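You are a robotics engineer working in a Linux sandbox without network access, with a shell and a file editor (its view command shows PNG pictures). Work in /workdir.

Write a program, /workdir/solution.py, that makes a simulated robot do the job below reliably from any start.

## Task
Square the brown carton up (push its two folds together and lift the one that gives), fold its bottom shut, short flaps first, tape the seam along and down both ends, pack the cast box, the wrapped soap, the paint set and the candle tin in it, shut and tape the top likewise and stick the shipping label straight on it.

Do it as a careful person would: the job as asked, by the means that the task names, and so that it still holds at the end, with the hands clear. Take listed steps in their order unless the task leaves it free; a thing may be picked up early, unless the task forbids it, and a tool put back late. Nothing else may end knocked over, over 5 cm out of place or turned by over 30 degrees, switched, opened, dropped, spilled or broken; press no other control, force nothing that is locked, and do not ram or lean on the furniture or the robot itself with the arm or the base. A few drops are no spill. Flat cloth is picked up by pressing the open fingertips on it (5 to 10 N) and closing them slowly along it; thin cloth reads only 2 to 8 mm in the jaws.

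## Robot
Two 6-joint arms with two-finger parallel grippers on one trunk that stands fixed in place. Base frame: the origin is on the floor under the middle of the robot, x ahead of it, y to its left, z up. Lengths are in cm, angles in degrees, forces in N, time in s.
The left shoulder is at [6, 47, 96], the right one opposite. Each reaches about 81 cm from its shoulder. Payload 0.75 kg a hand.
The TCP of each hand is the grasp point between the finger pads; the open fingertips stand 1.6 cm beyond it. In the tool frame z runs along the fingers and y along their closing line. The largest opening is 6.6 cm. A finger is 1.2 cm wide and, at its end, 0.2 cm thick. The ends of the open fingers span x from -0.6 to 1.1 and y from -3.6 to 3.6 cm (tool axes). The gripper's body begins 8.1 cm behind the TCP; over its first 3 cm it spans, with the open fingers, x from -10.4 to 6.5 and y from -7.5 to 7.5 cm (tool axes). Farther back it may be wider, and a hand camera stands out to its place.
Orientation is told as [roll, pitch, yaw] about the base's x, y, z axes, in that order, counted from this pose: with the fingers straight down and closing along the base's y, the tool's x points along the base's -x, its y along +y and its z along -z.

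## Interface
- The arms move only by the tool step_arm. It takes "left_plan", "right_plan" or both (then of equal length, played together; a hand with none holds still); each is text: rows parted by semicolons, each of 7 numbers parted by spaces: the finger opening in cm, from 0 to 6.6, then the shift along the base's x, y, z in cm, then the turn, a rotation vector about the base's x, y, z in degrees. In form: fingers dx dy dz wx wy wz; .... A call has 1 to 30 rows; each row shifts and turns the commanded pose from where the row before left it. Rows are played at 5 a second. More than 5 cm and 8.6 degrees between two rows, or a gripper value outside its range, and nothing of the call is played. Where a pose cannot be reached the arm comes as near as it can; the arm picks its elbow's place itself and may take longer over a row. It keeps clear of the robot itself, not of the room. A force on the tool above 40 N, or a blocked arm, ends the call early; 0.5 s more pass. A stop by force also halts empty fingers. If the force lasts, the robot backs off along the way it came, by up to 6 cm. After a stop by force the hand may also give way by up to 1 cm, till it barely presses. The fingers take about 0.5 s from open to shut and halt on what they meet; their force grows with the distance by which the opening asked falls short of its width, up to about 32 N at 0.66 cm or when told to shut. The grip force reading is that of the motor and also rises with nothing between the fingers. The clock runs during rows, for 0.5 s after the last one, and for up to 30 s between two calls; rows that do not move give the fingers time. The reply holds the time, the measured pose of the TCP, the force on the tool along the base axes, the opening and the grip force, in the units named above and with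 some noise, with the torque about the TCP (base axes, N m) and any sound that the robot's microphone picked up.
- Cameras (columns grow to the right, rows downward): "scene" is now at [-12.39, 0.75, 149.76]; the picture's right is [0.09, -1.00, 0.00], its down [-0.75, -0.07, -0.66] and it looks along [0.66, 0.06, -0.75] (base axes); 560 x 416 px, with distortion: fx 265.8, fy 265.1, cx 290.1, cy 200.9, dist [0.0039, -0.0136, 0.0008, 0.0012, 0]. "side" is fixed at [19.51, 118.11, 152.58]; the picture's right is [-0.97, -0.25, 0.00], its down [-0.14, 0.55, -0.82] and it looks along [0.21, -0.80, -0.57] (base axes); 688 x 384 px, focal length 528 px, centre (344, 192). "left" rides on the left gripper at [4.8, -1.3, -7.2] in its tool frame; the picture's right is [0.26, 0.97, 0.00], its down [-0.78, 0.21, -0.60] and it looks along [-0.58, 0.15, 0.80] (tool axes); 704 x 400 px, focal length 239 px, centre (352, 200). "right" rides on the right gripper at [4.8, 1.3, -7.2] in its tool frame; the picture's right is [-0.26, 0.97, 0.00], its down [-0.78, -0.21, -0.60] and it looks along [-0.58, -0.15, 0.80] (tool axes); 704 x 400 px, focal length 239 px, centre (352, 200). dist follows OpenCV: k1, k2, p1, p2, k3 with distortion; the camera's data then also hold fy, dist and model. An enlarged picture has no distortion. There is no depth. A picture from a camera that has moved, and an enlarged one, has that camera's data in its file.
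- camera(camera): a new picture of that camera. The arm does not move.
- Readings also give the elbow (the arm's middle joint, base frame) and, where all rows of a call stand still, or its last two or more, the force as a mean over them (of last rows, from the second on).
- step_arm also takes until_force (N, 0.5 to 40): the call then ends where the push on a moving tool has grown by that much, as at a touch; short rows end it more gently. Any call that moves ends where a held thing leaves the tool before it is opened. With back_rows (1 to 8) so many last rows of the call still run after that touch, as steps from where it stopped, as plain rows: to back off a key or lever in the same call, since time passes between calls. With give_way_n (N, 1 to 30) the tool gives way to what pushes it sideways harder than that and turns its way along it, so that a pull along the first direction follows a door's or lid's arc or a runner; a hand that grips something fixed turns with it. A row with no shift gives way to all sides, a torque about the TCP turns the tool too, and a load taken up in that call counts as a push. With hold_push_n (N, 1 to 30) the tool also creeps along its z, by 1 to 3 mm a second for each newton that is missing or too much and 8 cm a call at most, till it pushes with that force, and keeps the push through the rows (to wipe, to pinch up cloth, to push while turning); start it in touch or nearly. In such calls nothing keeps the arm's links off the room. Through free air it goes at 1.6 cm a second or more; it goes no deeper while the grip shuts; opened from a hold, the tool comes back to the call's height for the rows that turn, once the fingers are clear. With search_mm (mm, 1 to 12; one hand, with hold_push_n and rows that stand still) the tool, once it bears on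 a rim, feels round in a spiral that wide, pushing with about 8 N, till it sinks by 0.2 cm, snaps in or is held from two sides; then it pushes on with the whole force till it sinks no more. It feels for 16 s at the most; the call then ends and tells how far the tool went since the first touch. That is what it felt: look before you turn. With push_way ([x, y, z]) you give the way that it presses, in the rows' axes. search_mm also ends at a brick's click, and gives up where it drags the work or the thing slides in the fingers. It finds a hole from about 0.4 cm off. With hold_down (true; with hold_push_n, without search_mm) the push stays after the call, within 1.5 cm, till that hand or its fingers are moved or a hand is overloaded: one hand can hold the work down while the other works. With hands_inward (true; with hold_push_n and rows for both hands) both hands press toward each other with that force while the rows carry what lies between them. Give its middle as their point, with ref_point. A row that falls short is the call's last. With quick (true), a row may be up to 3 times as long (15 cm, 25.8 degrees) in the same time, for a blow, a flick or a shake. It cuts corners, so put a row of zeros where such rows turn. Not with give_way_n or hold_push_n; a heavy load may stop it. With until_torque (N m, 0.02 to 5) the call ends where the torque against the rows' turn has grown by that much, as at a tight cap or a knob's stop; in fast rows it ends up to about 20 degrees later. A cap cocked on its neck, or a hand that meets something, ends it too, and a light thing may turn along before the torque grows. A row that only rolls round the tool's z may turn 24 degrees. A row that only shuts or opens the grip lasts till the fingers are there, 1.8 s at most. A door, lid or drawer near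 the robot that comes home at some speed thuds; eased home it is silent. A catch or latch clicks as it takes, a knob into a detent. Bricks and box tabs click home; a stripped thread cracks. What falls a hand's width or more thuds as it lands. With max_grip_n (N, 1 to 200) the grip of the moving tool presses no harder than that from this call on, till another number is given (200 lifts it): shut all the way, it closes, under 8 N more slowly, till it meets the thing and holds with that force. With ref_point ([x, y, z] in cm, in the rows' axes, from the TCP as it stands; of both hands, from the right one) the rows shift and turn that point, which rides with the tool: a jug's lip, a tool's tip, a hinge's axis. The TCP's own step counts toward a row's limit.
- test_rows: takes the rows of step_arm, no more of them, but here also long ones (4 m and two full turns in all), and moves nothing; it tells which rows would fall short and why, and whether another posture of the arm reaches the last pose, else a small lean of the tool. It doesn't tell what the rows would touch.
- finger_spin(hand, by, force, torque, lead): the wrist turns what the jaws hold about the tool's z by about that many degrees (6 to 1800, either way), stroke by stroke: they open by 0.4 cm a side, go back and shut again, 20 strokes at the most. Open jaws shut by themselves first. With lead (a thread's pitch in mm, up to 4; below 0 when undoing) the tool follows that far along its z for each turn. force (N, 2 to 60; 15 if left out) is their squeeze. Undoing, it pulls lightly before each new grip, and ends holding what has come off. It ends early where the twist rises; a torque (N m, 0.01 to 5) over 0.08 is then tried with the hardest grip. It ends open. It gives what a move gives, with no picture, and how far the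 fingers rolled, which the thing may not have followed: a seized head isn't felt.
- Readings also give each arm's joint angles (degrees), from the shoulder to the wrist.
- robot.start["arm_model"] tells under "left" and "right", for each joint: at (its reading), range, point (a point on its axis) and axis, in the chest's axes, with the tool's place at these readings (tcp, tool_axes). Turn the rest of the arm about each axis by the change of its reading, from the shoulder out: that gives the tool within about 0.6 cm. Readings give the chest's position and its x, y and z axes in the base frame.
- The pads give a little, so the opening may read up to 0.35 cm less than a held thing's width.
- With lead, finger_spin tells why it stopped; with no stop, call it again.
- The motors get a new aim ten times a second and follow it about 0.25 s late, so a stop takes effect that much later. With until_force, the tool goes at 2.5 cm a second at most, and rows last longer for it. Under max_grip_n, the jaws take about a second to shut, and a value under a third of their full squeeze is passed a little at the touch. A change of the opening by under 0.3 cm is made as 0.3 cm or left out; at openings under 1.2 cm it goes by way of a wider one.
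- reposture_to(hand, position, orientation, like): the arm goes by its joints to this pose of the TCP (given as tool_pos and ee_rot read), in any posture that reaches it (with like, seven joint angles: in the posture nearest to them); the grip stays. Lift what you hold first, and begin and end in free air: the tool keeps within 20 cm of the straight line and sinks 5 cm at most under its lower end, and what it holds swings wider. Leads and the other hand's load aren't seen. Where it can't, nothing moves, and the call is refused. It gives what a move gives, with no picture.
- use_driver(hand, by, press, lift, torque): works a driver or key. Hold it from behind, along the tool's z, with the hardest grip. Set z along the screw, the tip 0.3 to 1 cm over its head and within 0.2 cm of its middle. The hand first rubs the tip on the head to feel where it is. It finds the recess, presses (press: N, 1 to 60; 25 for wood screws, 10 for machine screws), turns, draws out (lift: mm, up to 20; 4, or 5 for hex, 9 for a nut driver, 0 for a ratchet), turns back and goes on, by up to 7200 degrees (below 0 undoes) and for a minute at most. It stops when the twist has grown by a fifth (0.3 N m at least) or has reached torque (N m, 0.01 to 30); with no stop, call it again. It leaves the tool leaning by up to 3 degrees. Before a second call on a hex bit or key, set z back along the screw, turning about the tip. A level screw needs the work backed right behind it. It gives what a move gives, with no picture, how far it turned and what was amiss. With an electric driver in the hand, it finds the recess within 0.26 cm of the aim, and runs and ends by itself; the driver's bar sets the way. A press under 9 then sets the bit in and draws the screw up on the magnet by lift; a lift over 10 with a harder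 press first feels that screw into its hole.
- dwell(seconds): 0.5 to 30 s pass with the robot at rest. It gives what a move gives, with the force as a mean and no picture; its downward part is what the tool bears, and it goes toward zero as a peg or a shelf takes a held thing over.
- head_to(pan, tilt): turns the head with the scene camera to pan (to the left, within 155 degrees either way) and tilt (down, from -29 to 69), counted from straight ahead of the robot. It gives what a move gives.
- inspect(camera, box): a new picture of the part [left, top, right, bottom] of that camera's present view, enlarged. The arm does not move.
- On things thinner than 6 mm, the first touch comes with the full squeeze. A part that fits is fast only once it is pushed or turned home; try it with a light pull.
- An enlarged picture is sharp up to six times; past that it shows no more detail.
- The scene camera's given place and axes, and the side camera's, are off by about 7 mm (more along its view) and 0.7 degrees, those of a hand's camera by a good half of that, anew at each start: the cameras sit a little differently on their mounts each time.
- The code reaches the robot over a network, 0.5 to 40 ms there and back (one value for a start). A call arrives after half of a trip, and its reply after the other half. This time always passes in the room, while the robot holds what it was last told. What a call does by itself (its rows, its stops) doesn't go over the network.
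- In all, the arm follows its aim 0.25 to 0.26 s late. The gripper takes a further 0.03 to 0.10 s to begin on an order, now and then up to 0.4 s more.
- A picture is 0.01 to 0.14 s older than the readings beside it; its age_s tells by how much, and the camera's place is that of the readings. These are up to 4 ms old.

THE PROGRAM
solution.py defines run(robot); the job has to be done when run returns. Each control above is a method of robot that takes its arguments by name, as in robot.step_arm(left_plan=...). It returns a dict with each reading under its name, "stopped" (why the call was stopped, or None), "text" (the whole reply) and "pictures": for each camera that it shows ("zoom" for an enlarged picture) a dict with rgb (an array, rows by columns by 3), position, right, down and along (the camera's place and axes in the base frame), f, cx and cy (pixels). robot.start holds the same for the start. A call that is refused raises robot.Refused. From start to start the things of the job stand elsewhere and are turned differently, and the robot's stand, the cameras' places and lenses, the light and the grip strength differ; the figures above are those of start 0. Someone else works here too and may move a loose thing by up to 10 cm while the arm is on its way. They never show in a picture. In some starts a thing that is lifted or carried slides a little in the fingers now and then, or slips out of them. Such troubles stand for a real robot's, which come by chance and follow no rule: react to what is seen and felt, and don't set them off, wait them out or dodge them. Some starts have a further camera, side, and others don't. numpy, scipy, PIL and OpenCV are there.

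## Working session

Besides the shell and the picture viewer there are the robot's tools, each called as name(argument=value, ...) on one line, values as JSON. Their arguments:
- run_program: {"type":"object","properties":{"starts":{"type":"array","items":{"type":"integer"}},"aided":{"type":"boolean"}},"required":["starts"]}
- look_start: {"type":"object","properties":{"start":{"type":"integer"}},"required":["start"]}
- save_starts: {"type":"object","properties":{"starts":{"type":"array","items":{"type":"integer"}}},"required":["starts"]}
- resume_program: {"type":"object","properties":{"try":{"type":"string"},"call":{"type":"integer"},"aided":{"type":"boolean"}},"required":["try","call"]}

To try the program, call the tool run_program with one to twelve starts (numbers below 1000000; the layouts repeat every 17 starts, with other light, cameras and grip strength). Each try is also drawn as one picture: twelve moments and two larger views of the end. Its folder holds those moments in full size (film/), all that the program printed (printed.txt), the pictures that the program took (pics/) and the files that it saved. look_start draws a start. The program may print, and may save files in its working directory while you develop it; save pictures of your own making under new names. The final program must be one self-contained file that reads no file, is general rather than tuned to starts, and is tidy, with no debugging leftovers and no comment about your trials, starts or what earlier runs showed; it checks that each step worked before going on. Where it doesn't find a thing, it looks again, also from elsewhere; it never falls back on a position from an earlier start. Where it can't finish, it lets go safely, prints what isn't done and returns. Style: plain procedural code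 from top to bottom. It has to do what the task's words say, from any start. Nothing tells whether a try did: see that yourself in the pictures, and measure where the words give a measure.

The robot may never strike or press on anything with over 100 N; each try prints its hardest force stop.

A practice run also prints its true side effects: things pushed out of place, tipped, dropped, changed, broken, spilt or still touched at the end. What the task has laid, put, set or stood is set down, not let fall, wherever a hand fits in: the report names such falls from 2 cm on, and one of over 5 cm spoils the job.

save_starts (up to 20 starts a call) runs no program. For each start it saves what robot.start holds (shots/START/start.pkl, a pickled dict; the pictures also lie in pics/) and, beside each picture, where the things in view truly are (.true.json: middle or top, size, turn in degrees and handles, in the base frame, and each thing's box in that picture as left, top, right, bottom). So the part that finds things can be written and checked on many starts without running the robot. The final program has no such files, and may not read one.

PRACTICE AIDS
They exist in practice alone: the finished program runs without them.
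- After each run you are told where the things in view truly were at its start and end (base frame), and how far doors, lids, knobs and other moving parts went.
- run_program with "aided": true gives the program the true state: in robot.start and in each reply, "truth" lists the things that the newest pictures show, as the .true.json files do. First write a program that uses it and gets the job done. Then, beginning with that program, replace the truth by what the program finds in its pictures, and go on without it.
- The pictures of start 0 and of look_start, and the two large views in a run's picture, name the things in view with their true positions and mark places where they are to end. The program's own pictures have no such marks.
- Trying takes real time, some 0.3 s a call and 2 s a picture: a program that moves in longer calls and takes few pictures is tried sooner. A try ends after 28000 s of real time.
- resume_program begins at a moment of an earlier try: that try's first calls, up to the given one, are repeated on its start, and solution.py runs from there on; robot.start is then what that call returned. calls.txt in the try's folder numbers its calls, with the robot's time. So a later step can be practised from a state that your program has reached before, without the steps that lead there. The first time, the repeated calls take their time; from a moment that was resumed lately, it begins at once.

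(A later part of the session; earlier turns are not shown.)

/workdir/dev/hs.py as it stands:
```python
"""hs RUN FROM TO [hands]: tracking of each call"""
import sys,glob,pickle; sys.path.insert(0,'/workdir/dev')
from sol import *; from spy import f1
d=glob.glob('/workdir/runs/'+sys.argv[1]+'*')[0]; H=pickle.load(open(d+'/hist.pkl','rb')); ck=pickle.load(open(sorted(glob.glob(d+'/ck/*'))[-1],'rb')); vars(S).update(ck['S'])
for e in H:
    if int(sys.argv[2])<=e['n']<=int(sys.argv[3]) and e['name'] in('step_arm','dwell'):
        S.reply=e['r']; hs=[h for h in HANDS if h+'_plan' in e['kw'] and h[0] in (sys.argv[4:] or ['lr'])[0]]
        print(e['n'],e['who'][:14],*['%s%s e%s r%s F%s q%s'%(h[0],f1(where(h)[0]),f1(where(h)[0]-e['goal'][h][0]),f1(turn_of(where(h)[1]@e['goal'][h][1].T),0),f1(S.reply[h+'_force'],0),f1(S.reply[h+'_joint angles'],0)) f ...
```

```bash
cd /workdir; ./lgs 100_start360 2 2 | head -120; cat dev/src/60_square.py
```

```text
 30 == 2 squaring the carton up t=36 wall=73
 31 tube 2 err [-0.42 -0.03 -0.13] 1.00 | (39.5,-15.3,74.2) -64 0
 31 chose (array([ 33. , -15. , 25.87]), array([ 36.93, -23.1 , 4.87]), 1) room 0.3
 34 on r e(-0.1,-0.1,0.5) F(-4,-2,16) | (39.5,-15.3,74.2) -64 0
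 35 dragged r e(1.1,0.3,0.6) F(10,1,12) | (34.4,-14.5,74.5) -65 2
 39 tube 2 err [-0.3 0.16 0.14] 0.95 | (33.8,-14.6,74.2) -66 0
 39 chose (array([ 33.5 , -14.44, 24.14]), array([ 37.18, -22.65, 5.14]), 1) room 0.3
 44 down l(29.6,-3.0,74.3) e(0.2,-0.1,0.3) F(-5,7,7) w0.0 r(44.6,-39.1,74.0) e(-0.0,0.2,0.2) F(-7,-2,8) | (33.8,-14.6,74.2) -66 0
 46 in l(29.6,-3.0,74.3) e(0.2,-0.1,0.2) F(-1,3,8) w0.0 r(43.8,-38.1,74.2) e(0.1,-1.0,-0.4) F(10,-10,-4) | (33.7,-13.9,74.2) -67 0
 47 arc l e(0.1,0.0,0.2) F(-1,4,6) w0.0 r e(0.6,-1.2,-0.3) F(6,-10,2) lw=36 | (33.6,-13.9,74.2) -68 0
 48 arc l e(0.1,0.1,-0.1) F(-1,3,2) w0.0 r e(0.7,-1.1,0.3) F(8,-11,10) lw=55 | (33.6,-13.9,74.2) -68 0
 49 risen? 1.00 lw=55 | (33.6,-13.9,74.2) -68 0
 50 risen l e(0.6,0.4,-0.1) F(4,1,3) w0.0 r e(0.5,0.3,0.9) F(6,-2,13) lw=96 | (38.1,-22.2,74.5) -88 2
 54 tube 38 err [-0.82 0.17 0.48] 0.97 | (38.1,-22.2,74.2) -87 0
 54 chose (array([ 37.28, -22.03, 3.48]), array([ 37.28, -22.03, 5.48]), -2) room 0.7
 58 down l(34.4,-10.2,74.6) e(-0.1,-0.2,0.3) F(-5,10,7) w0.0 r(38.6,-44.3,84.2) e(-0.0,-0.2,0.3) F(-0,0,2) lw=34 | (38.1,-22.2,74.2) -87 0
 60 in l(34.4,-10.2,74.6) e(-0.1,-0.2,0.1) F(0,4,3) w0.0 r(38.8,-41.9,84.3) e(0.4,-1.2,0.5) F(5,-12,4) lw=34 | (38.2,-21.3,74.2) -86 0
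 61 arc l e(-0.2,-0.0,-0.1) F(4,-4,-1) w0.0 r e(0.6,-0.9,0.7) F(-2,-8,3) lw=52 | (38.2,-21.2,74.2) -86 0
 62 risen l e(0.4,0.3,-0.2) F(-5,14,5) w0.0 r e(0.9,-0.0,2.2) F(-10,-3,24) | (38.6,-21.9,74.2) -83 0
 63 left r e(0.9,0.2,2.2) F(-8,-2,24) lw=93 | (38.5,-21.9,74.2) -82 0
 64 136 r e(1.1,-0.7,2.3) F(-10,-12,28) lw=135 | (39.4,-25.1,74.2) -82 0
 64 chose [ 36.9 -18.05 5.48] room 0.6
 70 tube 66 err [16.84 33.85 -2.55] 0.57 lw=97 | (30.0,-60.1,78.5) -90 21
 70 FAILED Trouble('I do not find the carton') lw=97 | (30.0,-60.1,78.5) -90 21 
# ---------------------------------------------------------------- squaring the carton up
HALF_LENGTH, HALF_WIDTH, FLAP = 11.1, 7.65, 7.4
FLAT = sheet(24.4, 37.2, (TABLE + 0.5,), v=-7.5)
TUBE = sheet(24.4, 22.6, (TABLE + 0.5, TABLE + 8))
OVERHANG = np.array([(u, side * (11.3 + d), TABLE + d) for u in np.linspace(-12, 12, 7) for d in (2, 4, 7) for side in (1, -1)])


def across(place, v):
    return np.r_[spot(place, 0, v, 0)[:2], place[2]]


def tube_shape(angle):
    """The lying carton, its side walls risen by an angle."""
    c, s = cos_sin(angle)
    return [("brown", np.vstack([cuboid(24.4, 22.3, TABLE, TABLE), cuboid(24.4, 22.3, *[TABLE + 0.3 + 15.1 * s] * 2, v=-15 * c)]))]


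def see_tube(near, cm, degrees):
    """Find the lying carton; tells the angle at which its side walls stand."""
    picture = view(spot(near, 0, -5, TABLE + 5), 19 + cm)
    fits = []
    for angle in (2, *range(10, 50, 4), *range(50, 99, 8)):
        place, fit = locate(picture, tube_shape(angle), near, cm, degrees)
        sharpness = edge_fit(picture, *edge_points(picture, tube_shape(angle), place, False), place[None])[0]
        fits.append((fit + sharpness, fit, angle, place))
    _, fit, angle, place = max(fits, key=lambda found: found[0])
    log('  tube', angle, true_error('flat carton', place), '%.2f' % fit, flaps())  #dev
    if fit < 0.75:
        raise Trouble("I do not find the carton")
    c, s = cos_sin(angle)
    S.carton, S.blocks["carton"] = place, (across(place, -7.5 * c), 12.3, 11.3 + 7.5 * c, TABLE + 1 + 15.1 * s)
    return angle


def at_left_fold(place, u, dip, gap=0):
    return spot(place, u, 11.4 + gap, TABLE + 0.6 * cos_sin(dip)[0]), lean(min(place[2] - 90, -92), dip)


def first_left_dip(place, u, right_hand):
    dips = (41, 54, 68) if right_hand is astride_right_fold else (68,)
    return max(dips, key=lambda dip: min(slack([{"left": at_left_fold(place, u, dip, 1)}], left=0), 0.5))


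def under_right_fold(place, angle, gap=0):
    """Both fingertips behind the right fold; the hand starts steeper where a thing lies under its camera."""
    def pose(risen, out, first_dip):
        c, s = cos_sin(risen)
        radius = np.interp(risen, (0, 20), (14.4, 13.9))
        return (spot(place, 0, -11.3 - radius * c - 1.6 * out, TABLE + 0.3 + radius * s),
                lean(place[2] + 90, np.interp(risen, (2, 14, 30, 75), (first_dip, 60, 60, 47))))

    return pose(angle, gap, np.interp(slack([{"right": pose(0, 1, 60)}]), (0.2, 1), (63.5, 60)))


def astride_right_fold(place, angle, gap=0):
    """One finger behind the upper edge of the side wall; the other comes down on the upper wall."""
    c, s = cos_sin(angle)
    radius, dip = np.interp(angle, (55, 80), (15.4, 14.5)), np.interp(angle, (35, 60), (55, 74))
    R = lean(place[2] + 90, dip, 90)
    v = -11.3 - radius * c + 1.85 / np.tan(np.radians(max(dip, angle))) - 2.6 * gap
    return spot(place, 0, v, TABLE - 1.45 + radius * s) + R[:, 1] * OPEN / 2, R


def side_flaps(place, dip, tipped, out=0):
    """The hands on the tube's two near side flaps, with the tube tipped up about its far edge."""
    c, s = cos_sin(tipped)
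    return {h: backed((spot(place, 12.2 - 22.6 * c + 11.3 * s, HALF_LENGTH * SIDE[h], TABLE + 22.6 * s + 11.3 * c),
                       lean(place[2], dip)), out) for h in HANDS}


def to_side_flaps(place):
    return [raised(side_flaps(place, 32, 0, out), up) for out, up in ((4.5, 2.5), (3.5, 0.3), (0, 0))]


def dragging(place, h):
    return {h: (spot(place, 0, -7.5 + 3 * SIDE[h], TABLE + 0.6), lean(place[2] + 45 * SIDE[h], 90))}


def plan_squaring(risen, right_hand, may_drag):
    """Where to drag the flat carton, where to steer it while its walls rise, and where along its fold the left hand goes."""
    def room_of(option, least):
        flat, tube, u = option
        return least_of(least, lambda: flat[0] - S.table_x[0] - 7, lambda: floor_room(TUBE, [tube]) + 0.5,
                        lambda: 2 * floor_room(FLAT, np.linspace(S.carton, flat, 5)[2:]) + 1 if flat is not S.carton else 9,
                        lambda: floor_room(OVERHANG, [tube]) + 1,
                        lambda: slack([{"left": at_left_fold(tube, u, 41), "right": astride_right_fold(tube, 136)},
                                       {"left": at_left_fold(tube, u, 54), "right": astride_right_fold(tube, 28, 1)}], least, left=0),
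                        lambda: slack([{"left": at_left_fold(flat, u, first_left_dip(flat, u, right_hand), 1),
                                        "right": right_hand(flat, risen, 1)}], least, left=0),
                        lambda: slack(to_side_flaps(across(tube, 6)), least),
                        lambda: max(slack([dragging(p, h) for p in (S.carton, flat)]) for h in HANDS) + 1)

    flats = [(0, S.carton)] + [(cost + 0.6, place) for cost, place in places_near(S.carton, (S.carton[2],))
                               if may_drag and np.hypot(*(place - S.carton)[:2]) > 2]
    steers = [(0.015 * slide + 0.008 * abs(by) + 0.08 * max(0, S.carton[2] + by - 20) + 0.03 * abs(u - 1), slide, by, u)
              for slide in (0, 3, 6, 9, 12) for by in {0, round(5 - S.carton[2])} for u in (1, -2, 3)]
    return choose([(cost + more, (flat, across(flat, -slide) + (0, 0, by), u)) for cost, flat in flats
                   for more, slide, by, u in steers], room_of, 1.2)[0]


def drag_flat_carton(place):
    h = max(HANDS, key=lambda h: slack([dragging(p, h) for p in (S.carton, place)]))
    start, end = dragging(S.carton, h)[h], dragging(place, h)[h]
    way = (end[0] - start[0]) / np.linalg.norm(end[0] - start[0])
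    S.width[h] = OPEN
    if travel(**{h: shifted(start, 5 * UP)}) and move(**{h: shifted(start, 1.5 * UP)}) and press(**{h: start}, cm=0.5):
        st('on', h)  #dev
        press(**{h: shifted(end, 0.5 * way)}, cm=1, hold_push_n=10)
    st('dragged', h)  #dev
    lift(4, h)


def walls_have_risen(place):
    """With the right fold lifted, tells whether the upper wall has come up with it on the left."""
    picture = view(spot(place, 6, -4, TABLE + 10), 12)
    fit = colour_fit(picture, [("brown", grid((9, 10.5), (-7, -5, -3, -1), (TABLE + 12.3,)))], place[None])[0]
    log('  risen? %.2f' % fit, flaps())  #dev
    return fit > 0.6


def touch_table(poses, hands):
    """Come down to poses, and on with some hands till they touch."""
    for depth in (0, 0.22, 0.45):
        if poses and not press(**raised(poses, -depth), cm=0.35):
            return False
        push = {h: S.reply[h + "_force"][2] for h in poses}
        poses = {h: poses[h] for h in poses if h in hands and push[h] < 10 and behind(h)[2] < (0.3 if push[h] > 4.5 else 0.6)}
    return True


def raise_walls(place, tube, u, risen, right_hand):
    """Push the folds together and take the right one up till the side walls stand; the left hand must end low."""
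    astride, dip = right_hand is astride_right_fold, first_left_dip(place, u, right_hand)
    start = {"left": at_left_fold(place, u, dip, 0.8), "right": right_hand(place, risen, 1)}
    S.width.update(left=0, right=OPEN)
    if not (travel(**raised(start, 6)) and move(**raised(start, 1.2)) and touch_table(start, ("left",) if risen else HANDS)):
        return False
    st('down', pos=True)  #dev
    table = {h: where(h)[0][2] - start[h][0][2] for h in HANDS}
    up = {"left": table["left"] - 0.15, "right": 0 if risen else table["right"] + S.hover}
    met, leftward, squeeze, top = across(place, 0.8), rz(place[2])[:, 1], 0, max(risen, 56)

    def hands(at, left_dip, angle):
        fading = np.interp(angle, (36, 56), (1, 0))
        return {"left": shifted(at_left_fold(at, u, left_dip), (up["left"] + 0.3 * (1 - fading)) * UP),
                "right": shifted(right_hand(at, angle), fading * up["right"] * UP + squeeze * max(0, 1 - angle / 56) * leftward)}

    press(hands(met, dip, risen)["left"], [shifted(right_hand(place, risen, gap), up["right"] * UP) for gap in (1, 0.4)], cm=0.5)
    up["right"] -= 0 if risen else behind("right")[2]
    for _ in range(3):
        press(**hands(met, dip, risen), cm=0.5)
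        st('in', pos=True)  #dev
        lack = 0.8 - (behind("left") - behind("right")) @ leftward
        if risen or lack < 0.2:
            break
        squeeze += min(1.3 * lack, 0.8)
    arc = [hands(met, dip, angle) for angle in np.linspace(risen, top, 10)]
    for first, last in ((0, 10),) if astride else ((0, 7), (7, 10)):
        if not press(**per_hand(arc[first:last]), cm=1.1, degrees=4):
            return False
        st('arc')  #dev
        if not astride and (np.linalg.norm(behind("right")) > 2.4 if first == 0 else not walls_have_risen(met)):
            S.hover = np.clip(S.hover + (0.25 if first == 0 else -0.17), 0, 0.7)  # too low lifts it all, too high slips over
            press(**per_hand(arc[last - 1:0:-1] + [raised(start, 1.2)]), cm=1.1, degrees=4)
            return False
    rest = [hands(met + (tube - met) * t, dip - max(0, dip - 54) * t**2, top) for t in np.linspace(0, 1, 5)]
    rest += [hands(tube, 41, angle) for angle in (62, 70, 78, 86, 94)]
    return press(**per_hand(rest), cm=1.1, degrees=4) and np.linalg.norm(behind("right")) < 2.4


def fold_walls_over(tube):
    """Fold the side walls as far as they go, as they spring back by half a right angle; tells where the tube is left."""
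    def room_of(place, least):
        return least_of(least, lambda: floor_room(OVERHANG, [place]) + 1, lambda: floor_room(TUBE, [place]) + 0.5,
                        lambda: slack([{"right": astride_right_fold(place, 136)}] + to_side_flaps(place), least) - 0.5)

    press(left=[shifted(backed(S.goal["left"], cm), up * UP) for cm, up in ((3, 0.5), (9, 3), (18, 16))], cm=2.2)
    st('left', 'right')  #dev
    if press(right=[astride_right_fold(tube, angle) for angle in range(96, 137, 5)], cm=1):
        st('136', 'right')  #dev
        tube = choose([(0.03 * abs(tube[1] + v + 4), across(tube, v)) for v in range(0, 13, 2)], room_of, 1.2)[0]
        press(right=shifted(astride_right_fold(tube, 136), 0.3 * UP), cm=0.8)
        ask("dwell", seconds=9)
        press(right=[shifted(astride_right_fold(tube, angle), up * UP) for angle, up in
                     ((130, 0.8), (120, 1), (110, 1), (100, 1.2), (92, 1.4), (88, 3))], cm=1.3)
    return tube


def square_up():
    near, cm, degrees, drags = (np.mean(S.table_x) - 4, -3, 10), 18, 40, 0
    S.hover = 0.27
    for _ in range(14):
        angle = see_tube(near, cm, degrees)
        if angle > 70:
            return
        risen, right_hand = (angle, astride_right_fold) if angle > 16 else (max(0, angle - 4), under_right_fold)
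        near, tube, u = plan_squaring(risen, right_hand, angle < 16 and drags < 2)
        if near is not S.carton:
            drag_flat_carton(near)
            drags += 1
        else:
            standing, drags = raise_walls(near, tube, u, risen, right_hand), 0
            st('risen', *HANDS)  #dev
            if standing and right_hand is astride_right_fold:
                tube = fold_walls_over(tube)
            elif where("right")[0][2] > TABLE + 10:
                press(right=[shifted(right_hand(tube, a, (90 - a) / 60), 0.5 * UP) for a in range(84, 23, -10)], cm=1.5)
            near, S.blocks["carton"] = tube, (across(tube, -4), 12.3, 17, TABLE + 15.6)
        back_off({h: rz(near[2]) @ (0, 2 * SIDE[h], 4) for h in HANDS if where(h)[0][2] < 92})
        park()
        cm, degrees = 13, 30
    raise Trouble("the carton does not square up")


def standing_up(place, dip, count, lag=34):
    """The tube turns with the hands in the air, comes down on an edge and is tipped the rest of the way."""
    end, tipped = np.r_[spot(place, -19.85, 0, 0)[:2], place[2]], dip - lag
    aloft = [raised(side_flaps(S.carton + (end - S.carton) * t**3, 32 + (dip - 32) * t, tipped * t), min(2.2, 12 * t))
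             for t in np.linspace(0, 1, count + 1)[1:]]
    return aloft + [raised(side_flaps(end, dip, angle), 0.4 + 0.2 * max(0, angle - 90)) for angle in np.linspace(tipped, 93, count // 5 + 1)]


def plan_standing():
    def room_of(option, least):
        place, dip = option
        c, s = cos_sin(dip - 43)
        wall = np.array([(-HALF_WIDTH - d * c, v, TABLE + d * s) for d in range(8, 17) for v in (-11.2, 11.2)])
        return least_of(least, lambda: place[0] - S.table_x[0] - 8.5, lambda: clearance(placed(wall, place), [ROOM["deck"]]) + 0.5,
                        lambda: slack(standing_up(place, dip, 5)[::-1], least),
                        lambda: floor_room(STANDING, [place + (0, 0, 90)]) - 0.5, lambda: slack([pinching(place + (0, 0, 90))]))

    return choose([(cost + 0.03 * (112 - dip), (place, dip)) for cost, place in places_near(S.carton, (0, 10, 20, 30))
                   for dip in (112, 104, 96)], room_of, 1.5)[0]


def tip_up():
    """Take the tube by two flaps and stand it up, the bottom end on top."""
    for _ in range(3):
        place, dip = plan_standing()
        S.width.update(left=4.5, right=4.5)
        way = to_side_flaps(S.carton)
        if travel(**way[0]) and move(**per_hand(way[1:]), cm=1.5):
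            jaws(force=14, left=0, right=0)
            st('gripped')  #dev
            if min(opening(h) for h in HANDS) > 0.12:
                break
        jaws(left=4.5, right=4.5)
        move(**way[0])
        park()
        see_tube(S.carton, 13, 30)
    else:
        raise Trouble("I cannot take hold of the carton")
    press(**per_hand(standing_up(place, dip, 20)[:19]), cm=1.6, degrees=4.8)
    st('aloft')  #dev
    for lag in (34, 44, 54):
        press(**per_hand(standing_up(place, dip, 20, lag)[19:]), cm=0.6)
        st('stood')  #dev
        if max(behind(h)[2] for h in HANDS) < 1.1:
            break
        lift(3, *HANDS)
    jaws(left=3.5, right=3.5)
    move(**{h: (S.goal[h][0] + 6 * UP, lean(place[2], dip - 15)) for h in HANDS})
    note_carton(place + (0, 0, 90))
    park()


def stand_on_end():
    for _ in range(3):
        tip_up()
        picture, lying = view(spot(S.carton, 0, 0, TABLE + 10), 26), S.carton - (0, 0, 90)
        fit = locate(picture, carton_shape(S.flaps), S.carton, 8, 15)[1]
        if fit > 0.88 or fit > locate(picture, tube_shape(90), lying, 14, 15)[1]:
            see_carton()
            return
        S.standing = False
        square_up()
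    raise Trouble("the carton does not stand up")
```

View /workdir/runs/100_start360/film.png

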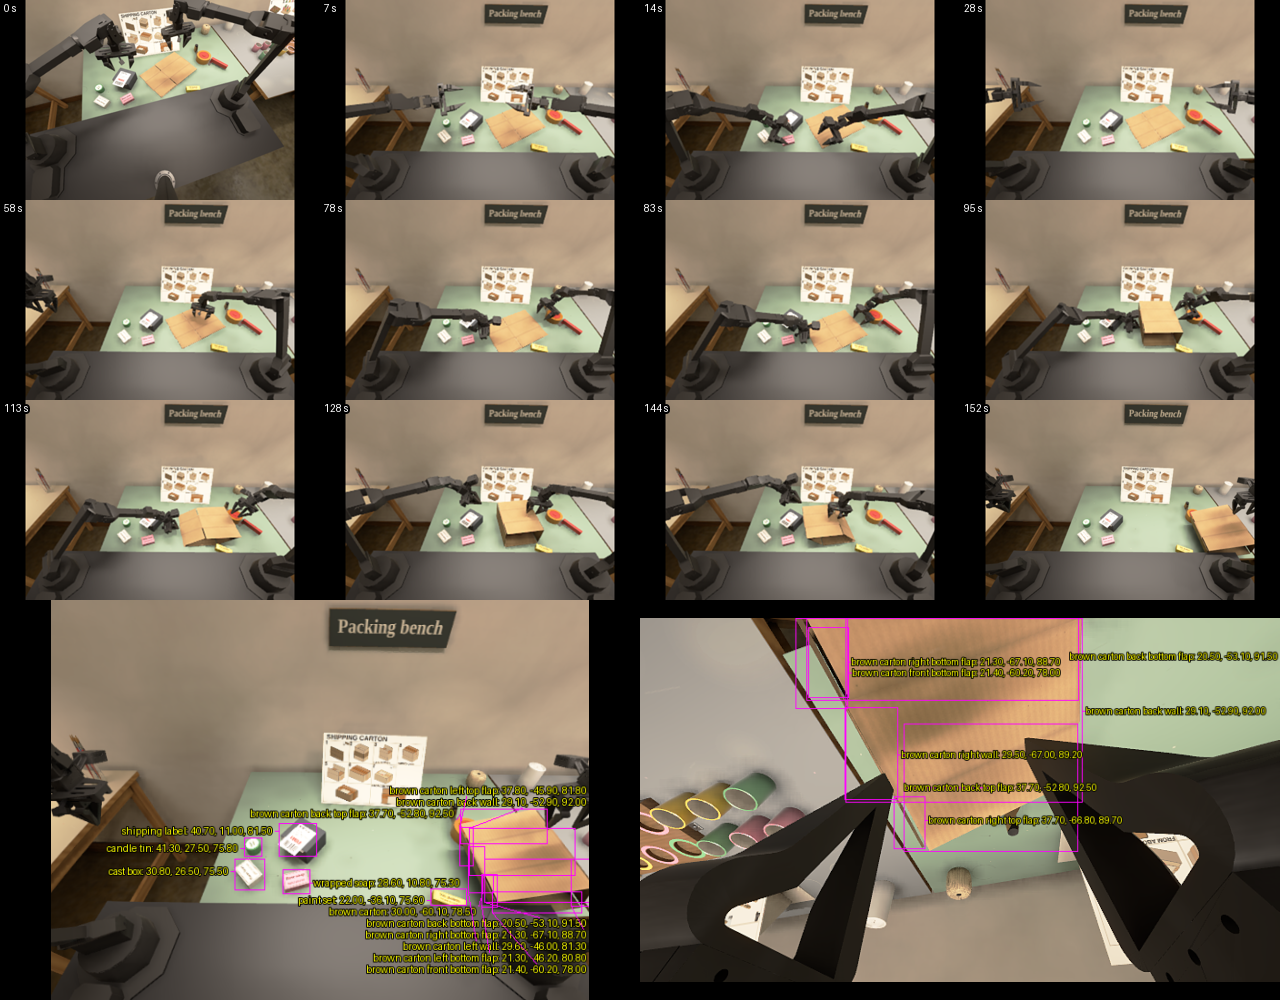

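```bash
cd /workdir; python3 dev/hs.py 100_start360 60 70 r; tail -12 runs/100_start360/calls.txt | cut -c1-900; ls runs/100_start360/film runs/100_start360/my
```

```text
60 raise_walls<sq r(38.8,-41.9,84.3) e(0.4,-1.2,0.5) r(-1,-1,-0) F(5,-12,4) q(-12,13,0,121,41,60,-38) lw=34 | (38.2,-21.3,74.2) -86 0
61 raise_walls<sq r(38.8,-38.3,87.0) e(0.6,-0.9,0.7) r(-0,-1,0) F(-2,-8,3) q(2,6,0,120,27,56,-14) lw=52 | (38.2,-21.2,74.2) -86 0
62 raise_walls<sq r(38.9,-29.3,90.1) e(0.9,-0.0,2.2) r(1,-3,0) F(-10,-3,24) q(18,5,0,114,23,56,3) lw=92 | (38.6,-21.9,74.2) -83 0
63 fold_walls_ove lw=93 | (38.5,-21.9,74.2) -82 0
64 fold_walls_ove r(38.3,-22.3,85.8) e(1.1,-0.7,2.3) r(0,-2,0) F(-10,-12,28) q(28,14,0,111,23,48,11) lw=135 | (39.4,-25.1,74.2) -82 0
65 fold_walls_ove r(38.4,-18.3,85.8) e(1.5,-0.6,2.0) r(1,-3,-0) F(-4,-10,22) q(33,16,0,106,22,48,18) lw=135 | (39.5,-21.1,74.2) -83 0
66 fold_walls_ove lw=135 | (39.5,-21.0,74.2) -83 0
67 fold_walls_ove r(38.2,-26.9,90.9) e(0.5,-0.3,-0.0) r(-0,-0,1) F(-1,1,-4) q(22,6,0,110,21,60,9) lw=116 | (38.5,-27.6,75.9) -82 8
68 back_off<squar r(38.5,-29.0,95.0) e(0.1,-0.1,0.0) r(-0,0,-1) F(1,1,-4) q(18,2,0,106,20,68,8) lw=107 | (38.8,-31.1,78.2) -82 21
69 travel<park r(27.2,-55.8,104.5) e(0.2,0.2,0.5) r(1,-1,0) F(4,-1,2) q(-25,-24,0,113,5,91,-24) lw=97 | (30.0,-60.1,78.5) -90 21
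59 117.2 s step_arm
60 118.5 s step_arm
61 121.0 s step_arm
62 124.6 s step_arm
63 128.3 s step_arm
64 132.3 s step_arm
65 134.1 s step_arm
66 143.6 s dwell
67 146.5 s step_arm
68 147.4 s step_arm
69 151.6 s step_arm
70 151.7 s inspect
runs/100_start360/film:
00_0s.png
01_7s.png
02_14s.png
03_28s.png
04_58s.png
05_78s.png
06_83s.png
07_95s.png
08_113s.png
09_128s.png
10_144s.png
11_152s.png

runs/100_start360/my:
002_s_aim_head-begin.pkl
002_s_aim_head-begin.png
004_z_calibrate-drive.pkl
004_z_calibrate-drive.png
005_z_calibrate-drive.pkl
005_z_calibrate-drive.png
007_z_calibrate-drive.pkl
007_z_calibrate-drive.png
008_z_calibrate-drive.pkl
008_z_calibrate-drive.png
010_z_calibrate-drive.pkl
010_z_calibrate-drive.png
011_z_calibrate-drive.pkl
011_z_calibrate-drive.png
013_z_calibrate-drive.pkl
013_z_calibrate-drive.png
014_z_calibrate-drive.pkl
014_z_calibrate-drive.png
016_z_calibrate-drive.pkl
016_z_calibrate-drive.png
017_z_calibrate-drive.pkl
017_z_calibrate-drive.png
019_z_calibrate-drive.pkl
019_z_calibrate-drive.png
020_z_calibrate-drive.pkl
020_z_calibrate-drive.png
022_z_calibrate-drive.pkl
022_z_calibrate-drive.png
023_z_calibrate-drive.pkl
023_z_calibrate-drive.png
025_z_calibrate-drive.pkl
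025_z_calibrate-drive.png
026_z_calibrate-drive.pkl
026_z_calibrate-drive.png
028_z_named-view.pkl
028_z_named-view.png
029_z_named-view.pkl
029_z_named-view.png
030_z_named-view.pkl
030_z_named-view.png
031_z_named-view.pkl
031_z_named-view.png
039_z_named-view.pkl
039_z_named-view.png
049_z_named-view.pkl
049_z_named-view.png
054_z_named-view.pkl
054_z_named-view.png
070_z_named-view.pkl
070_z_named-view.png
```

```bash
cd /workdir; cat dev/src/10_base.py
```

```text
"""Squares, closes, tapes, packs and labels a carton with two arms and the head camera."""
from itertools import islice
from types import SimpleNamespace

import cv2
import numpy as np
from scipy.optimize import least_squares
from scipy.spatial.transform import Rotation

HANDS = ("left", "right")
SIDE = {"left": 1, "right": -1}
UP = np.array([0.0, 0.0, 1.0])
TABLE = 74.0
OPEN = 6.6

S = SimpleNamespace()  # all that the program has been told or has found out


class Trouble(Exception):
    """A step that cannot be finished."""


class Snag(Trouble):
    """The tape gun has caught on something or has slipped from the hand."""


# ---------------------------------------------------------------- geometry
def turn(vector):
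    return Rotation.from_rotvec(np.radians(vector)).as_matrix()


def turn_of(R):
    return np.degrees(Rotation.from_matrix(R).as_rotvec())


def cos_sin(angle):
    return np.cos(np.radians(angle)), np.sin(np.radians(angle))


def rx(angle):
    c, s = cos_sin(angle)
    return np.array([[1, 0, 0], [0, c, -s], [0, s, c]])


def ry(angle):
    c, s = cos_sin(angle)
    return np.array([[c, 0, s], [0, 1, 0], [-s, 0, c]])


def rz(angle):
    c, s = cos_sin(angle)
    return np.array([[c, -s, 0], [s, c, 0], [0, 0, 1]])


def wrap(angle, period=360):
    return (angle + period / 2) % period - period / 2


def spot(place, u, v, z):
    """The point at height z, u along and v across a place (x, y, heading)."""
    return np.array([place[0], place[1], 0]) + rz(place[2]) @ (u, v, z)


def lean(heading, dip, roll=0):
    """Hand axes: fingers toward a heading, dip degrees under level; at roll 0 the hand camera is below."""
    return rz(heading) @ ry(dip + 90) @ rz(roll)


def shifted(pose, by):
    return pose[0] + np.asarray(by, float), pose[1]


def raised(poses, cm):
    return {h: shifted(pose, cm * UP) for h, pose in poses.items()}


def backed(pose, cm):
    return shifted(pose, -cm * pose[1][:, 2])


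# ---------------------------------------------------------------- the arms (a pose is fingertip, hand axes)
SHOULDER = {"left": np.array([6.0, 47, 96]), "right": np.array([6.0, -47, 96])}
UPPER_ARM, FOREARM = np.array([5.955, 0, 30.0]), 30.0
TCP_TO_TIP = np.array([0.25, 0, 1.6])
WRIST_TO_TIP = TCP_TO_TIP + (0, 0, 19.98)
LOWEST = np.array([-175, -104, 0, -175, 10, -175])
HIGHEST = np.array([175, 70, 166, 175, 126, 175])
PLAY = np.array([0.2, 0.82, 0.5, 0, 0, 0])  # how far each joint trails its aim
PARKED = {h: (np.array([27, 56 * SIDE[h], 104.0]), lean(0, 90)) for h in HANDS}


def forward(h, q):
    s = -SIDE[h]
    R = rz(s * q[0]) @ ry(q[1])
    elbow = SHOULDER[h] + R @ UPPER_ARM
    R = R @ ry(q[2])
    wrist = elbow + R[:, 2] * FOREARM
    R = R @ rz(s * q[3]) @ ry(q[4]) @ rz(s * q[5])
    return wrist + R @ WRIST_TO_TIP, R


def inverse(h, pose):
    """Joint angles for a pose; one that is too far gives the stretched arm."""
    s, upper = -SIDE[h], np.linalg.norm(UPPER_ARM)
    w = pose[0] - pose[1] @ WRIST_TO_TIP - SHOULDER[h]
    bend = np.arccos(np.clip((w @ w - upper**2 - FOREARM**2) / (2 * upper * FOREARM), -1, 1))
    slant = np.arctan2(UPPER_ARM[0], UPPER_ARM[2])
    rise = np.arctan2(np.hypot(w[0], w[1]), w[2]) - np.arctan2(FOREARM * np.sin(bend), upper + FOREARM * np.cos(bend))
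    q1, q2, q3 = np.degrees([np.arctan2(w[1], w[0]), rise - slant, bend + slant])
    M = (rz(q1) @ ry(q2 + q3)).T @ pose[1]
    q4, q5, q6 = np.degrees([np.arctan2(M[1, 2], M[0, 2]), np.arccos(np.clip(M[2, 2], -1, 1)),
                             np.arctan2(M[2, 1], -M[2, 0])])
    return np.array([s * q1, q2, q3, s * q4, q5, s * q6])


def stretch(h, pose):
    return np.linalg.norm(pose[0] - pose[1] @ WRIST_TO_TIP - SHOULDER[h])


def reach(h, pose):
    """Degrees that the joint nearest to its end has left in a pose; a cm that is left to stretch counts as four."""
    q = inverse(h, pose) - S.zero[h]
    return min((q - LOWEST).min(), (HIGHEST - q).min(), 4 * (60.1 - stretch(h, pose)))


def within_reach(h, tip, heading, dips):
    """The pose at the first of some dips that does not stretch the arm, or else at the last."""
    for dip in dips:
        if stretch(h, (tip, lean(heading, dip))) < 58.5:
            break
    return tip, lean(heading, dip)


def read_joints(h):
    roll, pitch, yaw = S.reply[h + "_ee_rot"]
    R = rz(yaw) @ ry(pitch) @ rx(roll) @ ry(180)
    return inverse(h, (np.array(S.reply[h + "_tool_pos"]) + R @ TCP_TO_TIP, R))


def where(h):
    return forward(h, read_joints(h) + S.zero[h])


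def opening(h):
    return S.reply[h + "_width"]


def behind(h):
    """From the commanded fingertip to the true one."""
    return where(h)[0] - S.goal[h][0]


def ask(control, **arguments):
    reply = getattr(S.robot, control)(**arguments)
    if "left_tool_pos" in reply:
        S.reply = {name: value for name, value in reply.items() if name != "pictures"}
    S.heard += "".join(line for line in reply["text"].splitlines() if line.startswith("heard"))
    return reply


def anchor(h):
    """Count the next rows from where the hand has come to rest."""
    S.goal[h] = where(h)
    S.aim[h] = forward(h, read_joints(h) + S.lag[h])


def rows_for(h, path):
    rows, q = [], inverse(h, S.goal[h])
    for pose in path:
        before, q = q, inverse(h, pose)
        S.lag[h] = np.clip(S.lag[h] + np.clip(8 * (q - before), -PLAY, PLAY), -PLAY, PLAY)
        (p0, R0), (p1, R1) = S.aim[h], forward(h, q - S.zero[h] + S.lag[h])
        step = (p1 - R1 @ TCP_TO_TIP) - (p0 - R0 @ TCP_TO_TIP)
        rows.append(" ".join("%.3f" % v for v in (S.width[h], *step, *turn_of(R1 @ R0.T))))
        S.goal[h], S.aim[h] = pose, (p1, R1)
    return "; ".join(rows)


def play(paths, **options):
    """Play one pose a row for each hand; tells whether all rows ran."""
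    count = max(len(path) for path in paths.values())
    paths = {h: path + [path[-1]] * (count - len(path)) for h, path in paths.items()}
    for part in np.array_split(np.arange(count), -(-count // 30)):
        plans = {h + "_plan": rows_for(h, [paths[h][i] for i in part]) for h in paths}
        reply = ask("step_arm", **plans, **options)
        if reply["stopped"] or "out of reach" in reply["text"]:
            for h in paths:
                S.lag[h] = np.zeros(6)
                anchor(h)
            return False
    return True


def press(left=None, right=None, cm=0.8, degrees=5, **options):
    """Straight lines through poses, counted from the last command, so that a push is kept."""
    stops = {h: [v] if isinstance(v, tuple) else v for h, v in zip(HANDS, (left, right)) if v is not None}
    last, paths = {h: S.goal[h] for h in stops}, {h: [] for h in stops}
    for i in range(max(len(v) for v in stops.values())):
        ahead = {h: v[min(i, len(v) - 1)] for h, v in stops.items()}
        legs = {h: (ahead[h][0] - last[h][0], turn_of(ahead[h][1] @ last[h][1].T)) for h in stops}
        count = int(max(max(np.linalg.norm(d) / cm, np.linalg.norm(w) / degrees) for d, w in legs.values()) + 0.99)
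        for h, (d, w) in legs.items():
            paths[h] += [(last[h][0] + d * t, turn(w * t) @ last[h][1]) for t in np.linspace(0, 1, max(count, 1) + 1)[1:]]
        last = ahead
    return play(paths, **options)


def move(left=None, right=None, cm=2.5, **options):
    """Straight lines through free air."""
    for h, stops in zip(HANDS, (left, right)):
        if stops is not None:
            anchor(h)
    return press(left, right, cm=cm, degrees=6, **options)


def arrive(**poses):
    """Move to poses and correct what is left."""
    for _ in range(3):
        move(**poses, cm=1.5)
        if max(np.linalg.norm(where(h)[0] - pose[0]) for h, pose in poses.items()) < 0.45:
            return True
    return False


def lift(cm, *hands):
    return press(**{h: shifted(S.goal[h], cm * UP) for h in hands}, cm=2)


def back_off(ways):
    return move(**{h: shifted(where(h), way) for h, way in ways.items()})


def jaws(force=200, **widths):
    S.width.update(widths)
    return play({h: [S.goal[h]] * 2 for h in widths}, max_grip_n=force)


def per_hand(steps):
    """A list of {hand: pose} as {hand: list of poses}."""
    return {h: [step[h] for step in steps] for h in steps[0]}


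# ---------------------------------------------------------------- keeping clear
def grid(xs, ys, zs):
    return np.array([(x, y, z) for x in xs for y in ys for z in zs], float)


HAND_BODY = np.vstack([grid((-2, 2), (-7.5, -4, 0, 4, 7.5), (-8.6, -11)), grid((4, 6.5), (-2, 2), (-9.7, -13)),
                       grid((-6.5, -9, -11.5), (-2.2, 2.2), (-11, -15)), grid((-3, 3), (-3, 3), (-16, -21, -25))])
ROOM = {"table": ((40, 0, 0), 200, 200, TABLE), "deck": ((-12.5, 0, 0), 30, 62, 83.0),
        "mast": ((-22, 0, 0), 5, 5, 150.0)}  # each a block: place, half length, half width, top


def hand_points(pose, width, load=()):
    fingers = [(x * (0.4 + 0.33 * d), y * (width / 2 + 0.2 + 0.3 * d), -d)
               for d in (0, 2.5, 5, 7.5) for x in (-1, 1) for y in (-1, 1)]
    return pose[0] + np.vstack([fingers, HAND_BODY, *load]) @ pose[1].T


def clearance(points, blocks):
    gaps = [99.0]
    for place, half_length, half_width, top in blocks:
        local = np.abs((points - spot(place, 0, 0, 0)) @ rz(place[2]))
        gaps.append(np.max([local[:, 0] - half_length, local[:, 1] - half_width, points[:, 2] - top], axis=0).min())
    return min(gaps)


def apart(a, b):
    return np.linalg.norm(a[:, None] - b[None], axis=2).min()


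def joint_path(h, poses):
    path = []
    for a, b in zip(poses, poses[1:]):
        qa, qb = inverse(h, a), inverse(h, b)
        fine = [forward(h, qa + (qb - qa) * t) for t in np.linspace(0, 1, 13)]
        size = max(max(np.linalg.norm(p[0] - o[0]) / 3.6, np.linalg.norm(turn_of(p[1] @ o[1].T)) / 7)
                   for o, p in zip(fine, fine[1:]))
        count = int(max(12 * size, np.abs(qb - qa).max() / 9)) + 1
        path += [forward(h, qa + (qb - qa) * t) for t in np.linspace(0, 1, count + 1)[1:]]
    return path


def route(h, goal, others):
    """The first of some ways to a pose that keeps clear of all things and of the other hand's points."""
    def room(pose):
        points = hand_points(pose, max(S.width[h], opening(h)), S.load[h])
        return min(clearance(points, S.blocks.values()), apart(points, others) - 2.5)

    start, best = where(h), (-99, None)
    enough = min(2.5, room(start) - 0.3, room(goal) - 0.3)
    out = np.array([-0.4, SIDE[h], 0.6])
    detours = [(0 * UP, 0 * UP)] + [(a * d, b * d) for d in (5 * UP, 10 * UP, 8 * out, 16 * UP, 15 * out)
                                    for a, b in ((1, 0), (0, 1), (1, 1))]
    for middle in ([], [PARKED[h]]):
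        for first, last in detours:
            poses = [start] + [shifted(start, first)] * bool(first.any()) + middle
            poses += [shifted(goal, last)] * bool(last.any()) + [goal]
            if all(reach(h, pose) > 8 for pose in poses[1:-1]):
                path = joint_path(h, poses)
                gap = min(room(pose) for pose in path)
                if gap >= enough:
                    return path
                best = max(best, (gap, path), key=lambda pair: pair[0])
    if best[0] < min(0, enough - 1):
        raise Trouble("the %s hand finds no free way" % h)
    return best[1]


def travel(**goals):
    """Bring the hands to poses by free ways, together where they cannot meet."""
    def points(h, pose):
        return hand_points(pose, S.width[h], S.load[h])

    paths = {}
    for h, other in (HANDS, HANDS[::-1]):
        if h in goals:
            anchor(h)
            paths[h] = route(h, goals[h], points(other, goals.get(other) or where(other)))
    turns = [paths]
    if len(paths) == 2:
        count = max(len(path) for path in paths.values())
        both = {h: path + [path[-1]] * (count - len(path)) for h, path in paths.items()}
        if min(apart(points("left", a), points("right", b)) for a, b in zip(*both.values())) < 4:
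            turns = [{"right": route("right", PARKED["right"], points("left", where("left")))},
                     {"left": paths["left"]}, {"right": joint_path("right", [PARKED["right"], goals["right"]])}]
    for part in turns:
        if not play(part):
            return False
    return True


def clear_of_trunk(h, pose):
    """Ask whether the arm would come down to a pose that is near the robot's trunk."""
    kept, path = (S.goal[h], S.aim[h], S.lag[h]), joint_path(h, [where(h), shifted(pose, (6, 0, 22))])
    rows = rows_for(h, path[::-4][::-1] + [shifted(pose, (-0.3, 0, -0.1))])
    S.goal[h], S.aim[h], S.lag[h] = kept
    return "robot's body" not in ask("test_rows", **{h + "_plan": rows})["text"]


def park(*hands):
    return travel(**{h: PARKED[h] for h in hands or HANDS if h not in S.busy})


def put_back(h):
    """Set what a hand holds down where it was taken."""
    hold, height, least_opening = S.taken_from[h]
    for _ in range(3):
        if travel(**{h: shifted(hold, height * UP)}):
            break
    if opening(h) > least_opening:
        press(**{h: hold}, cm=1.6)
    jaws(**{h: OPEN})
    S.load[h] = []
    back_off({h: 9 * UP})
```

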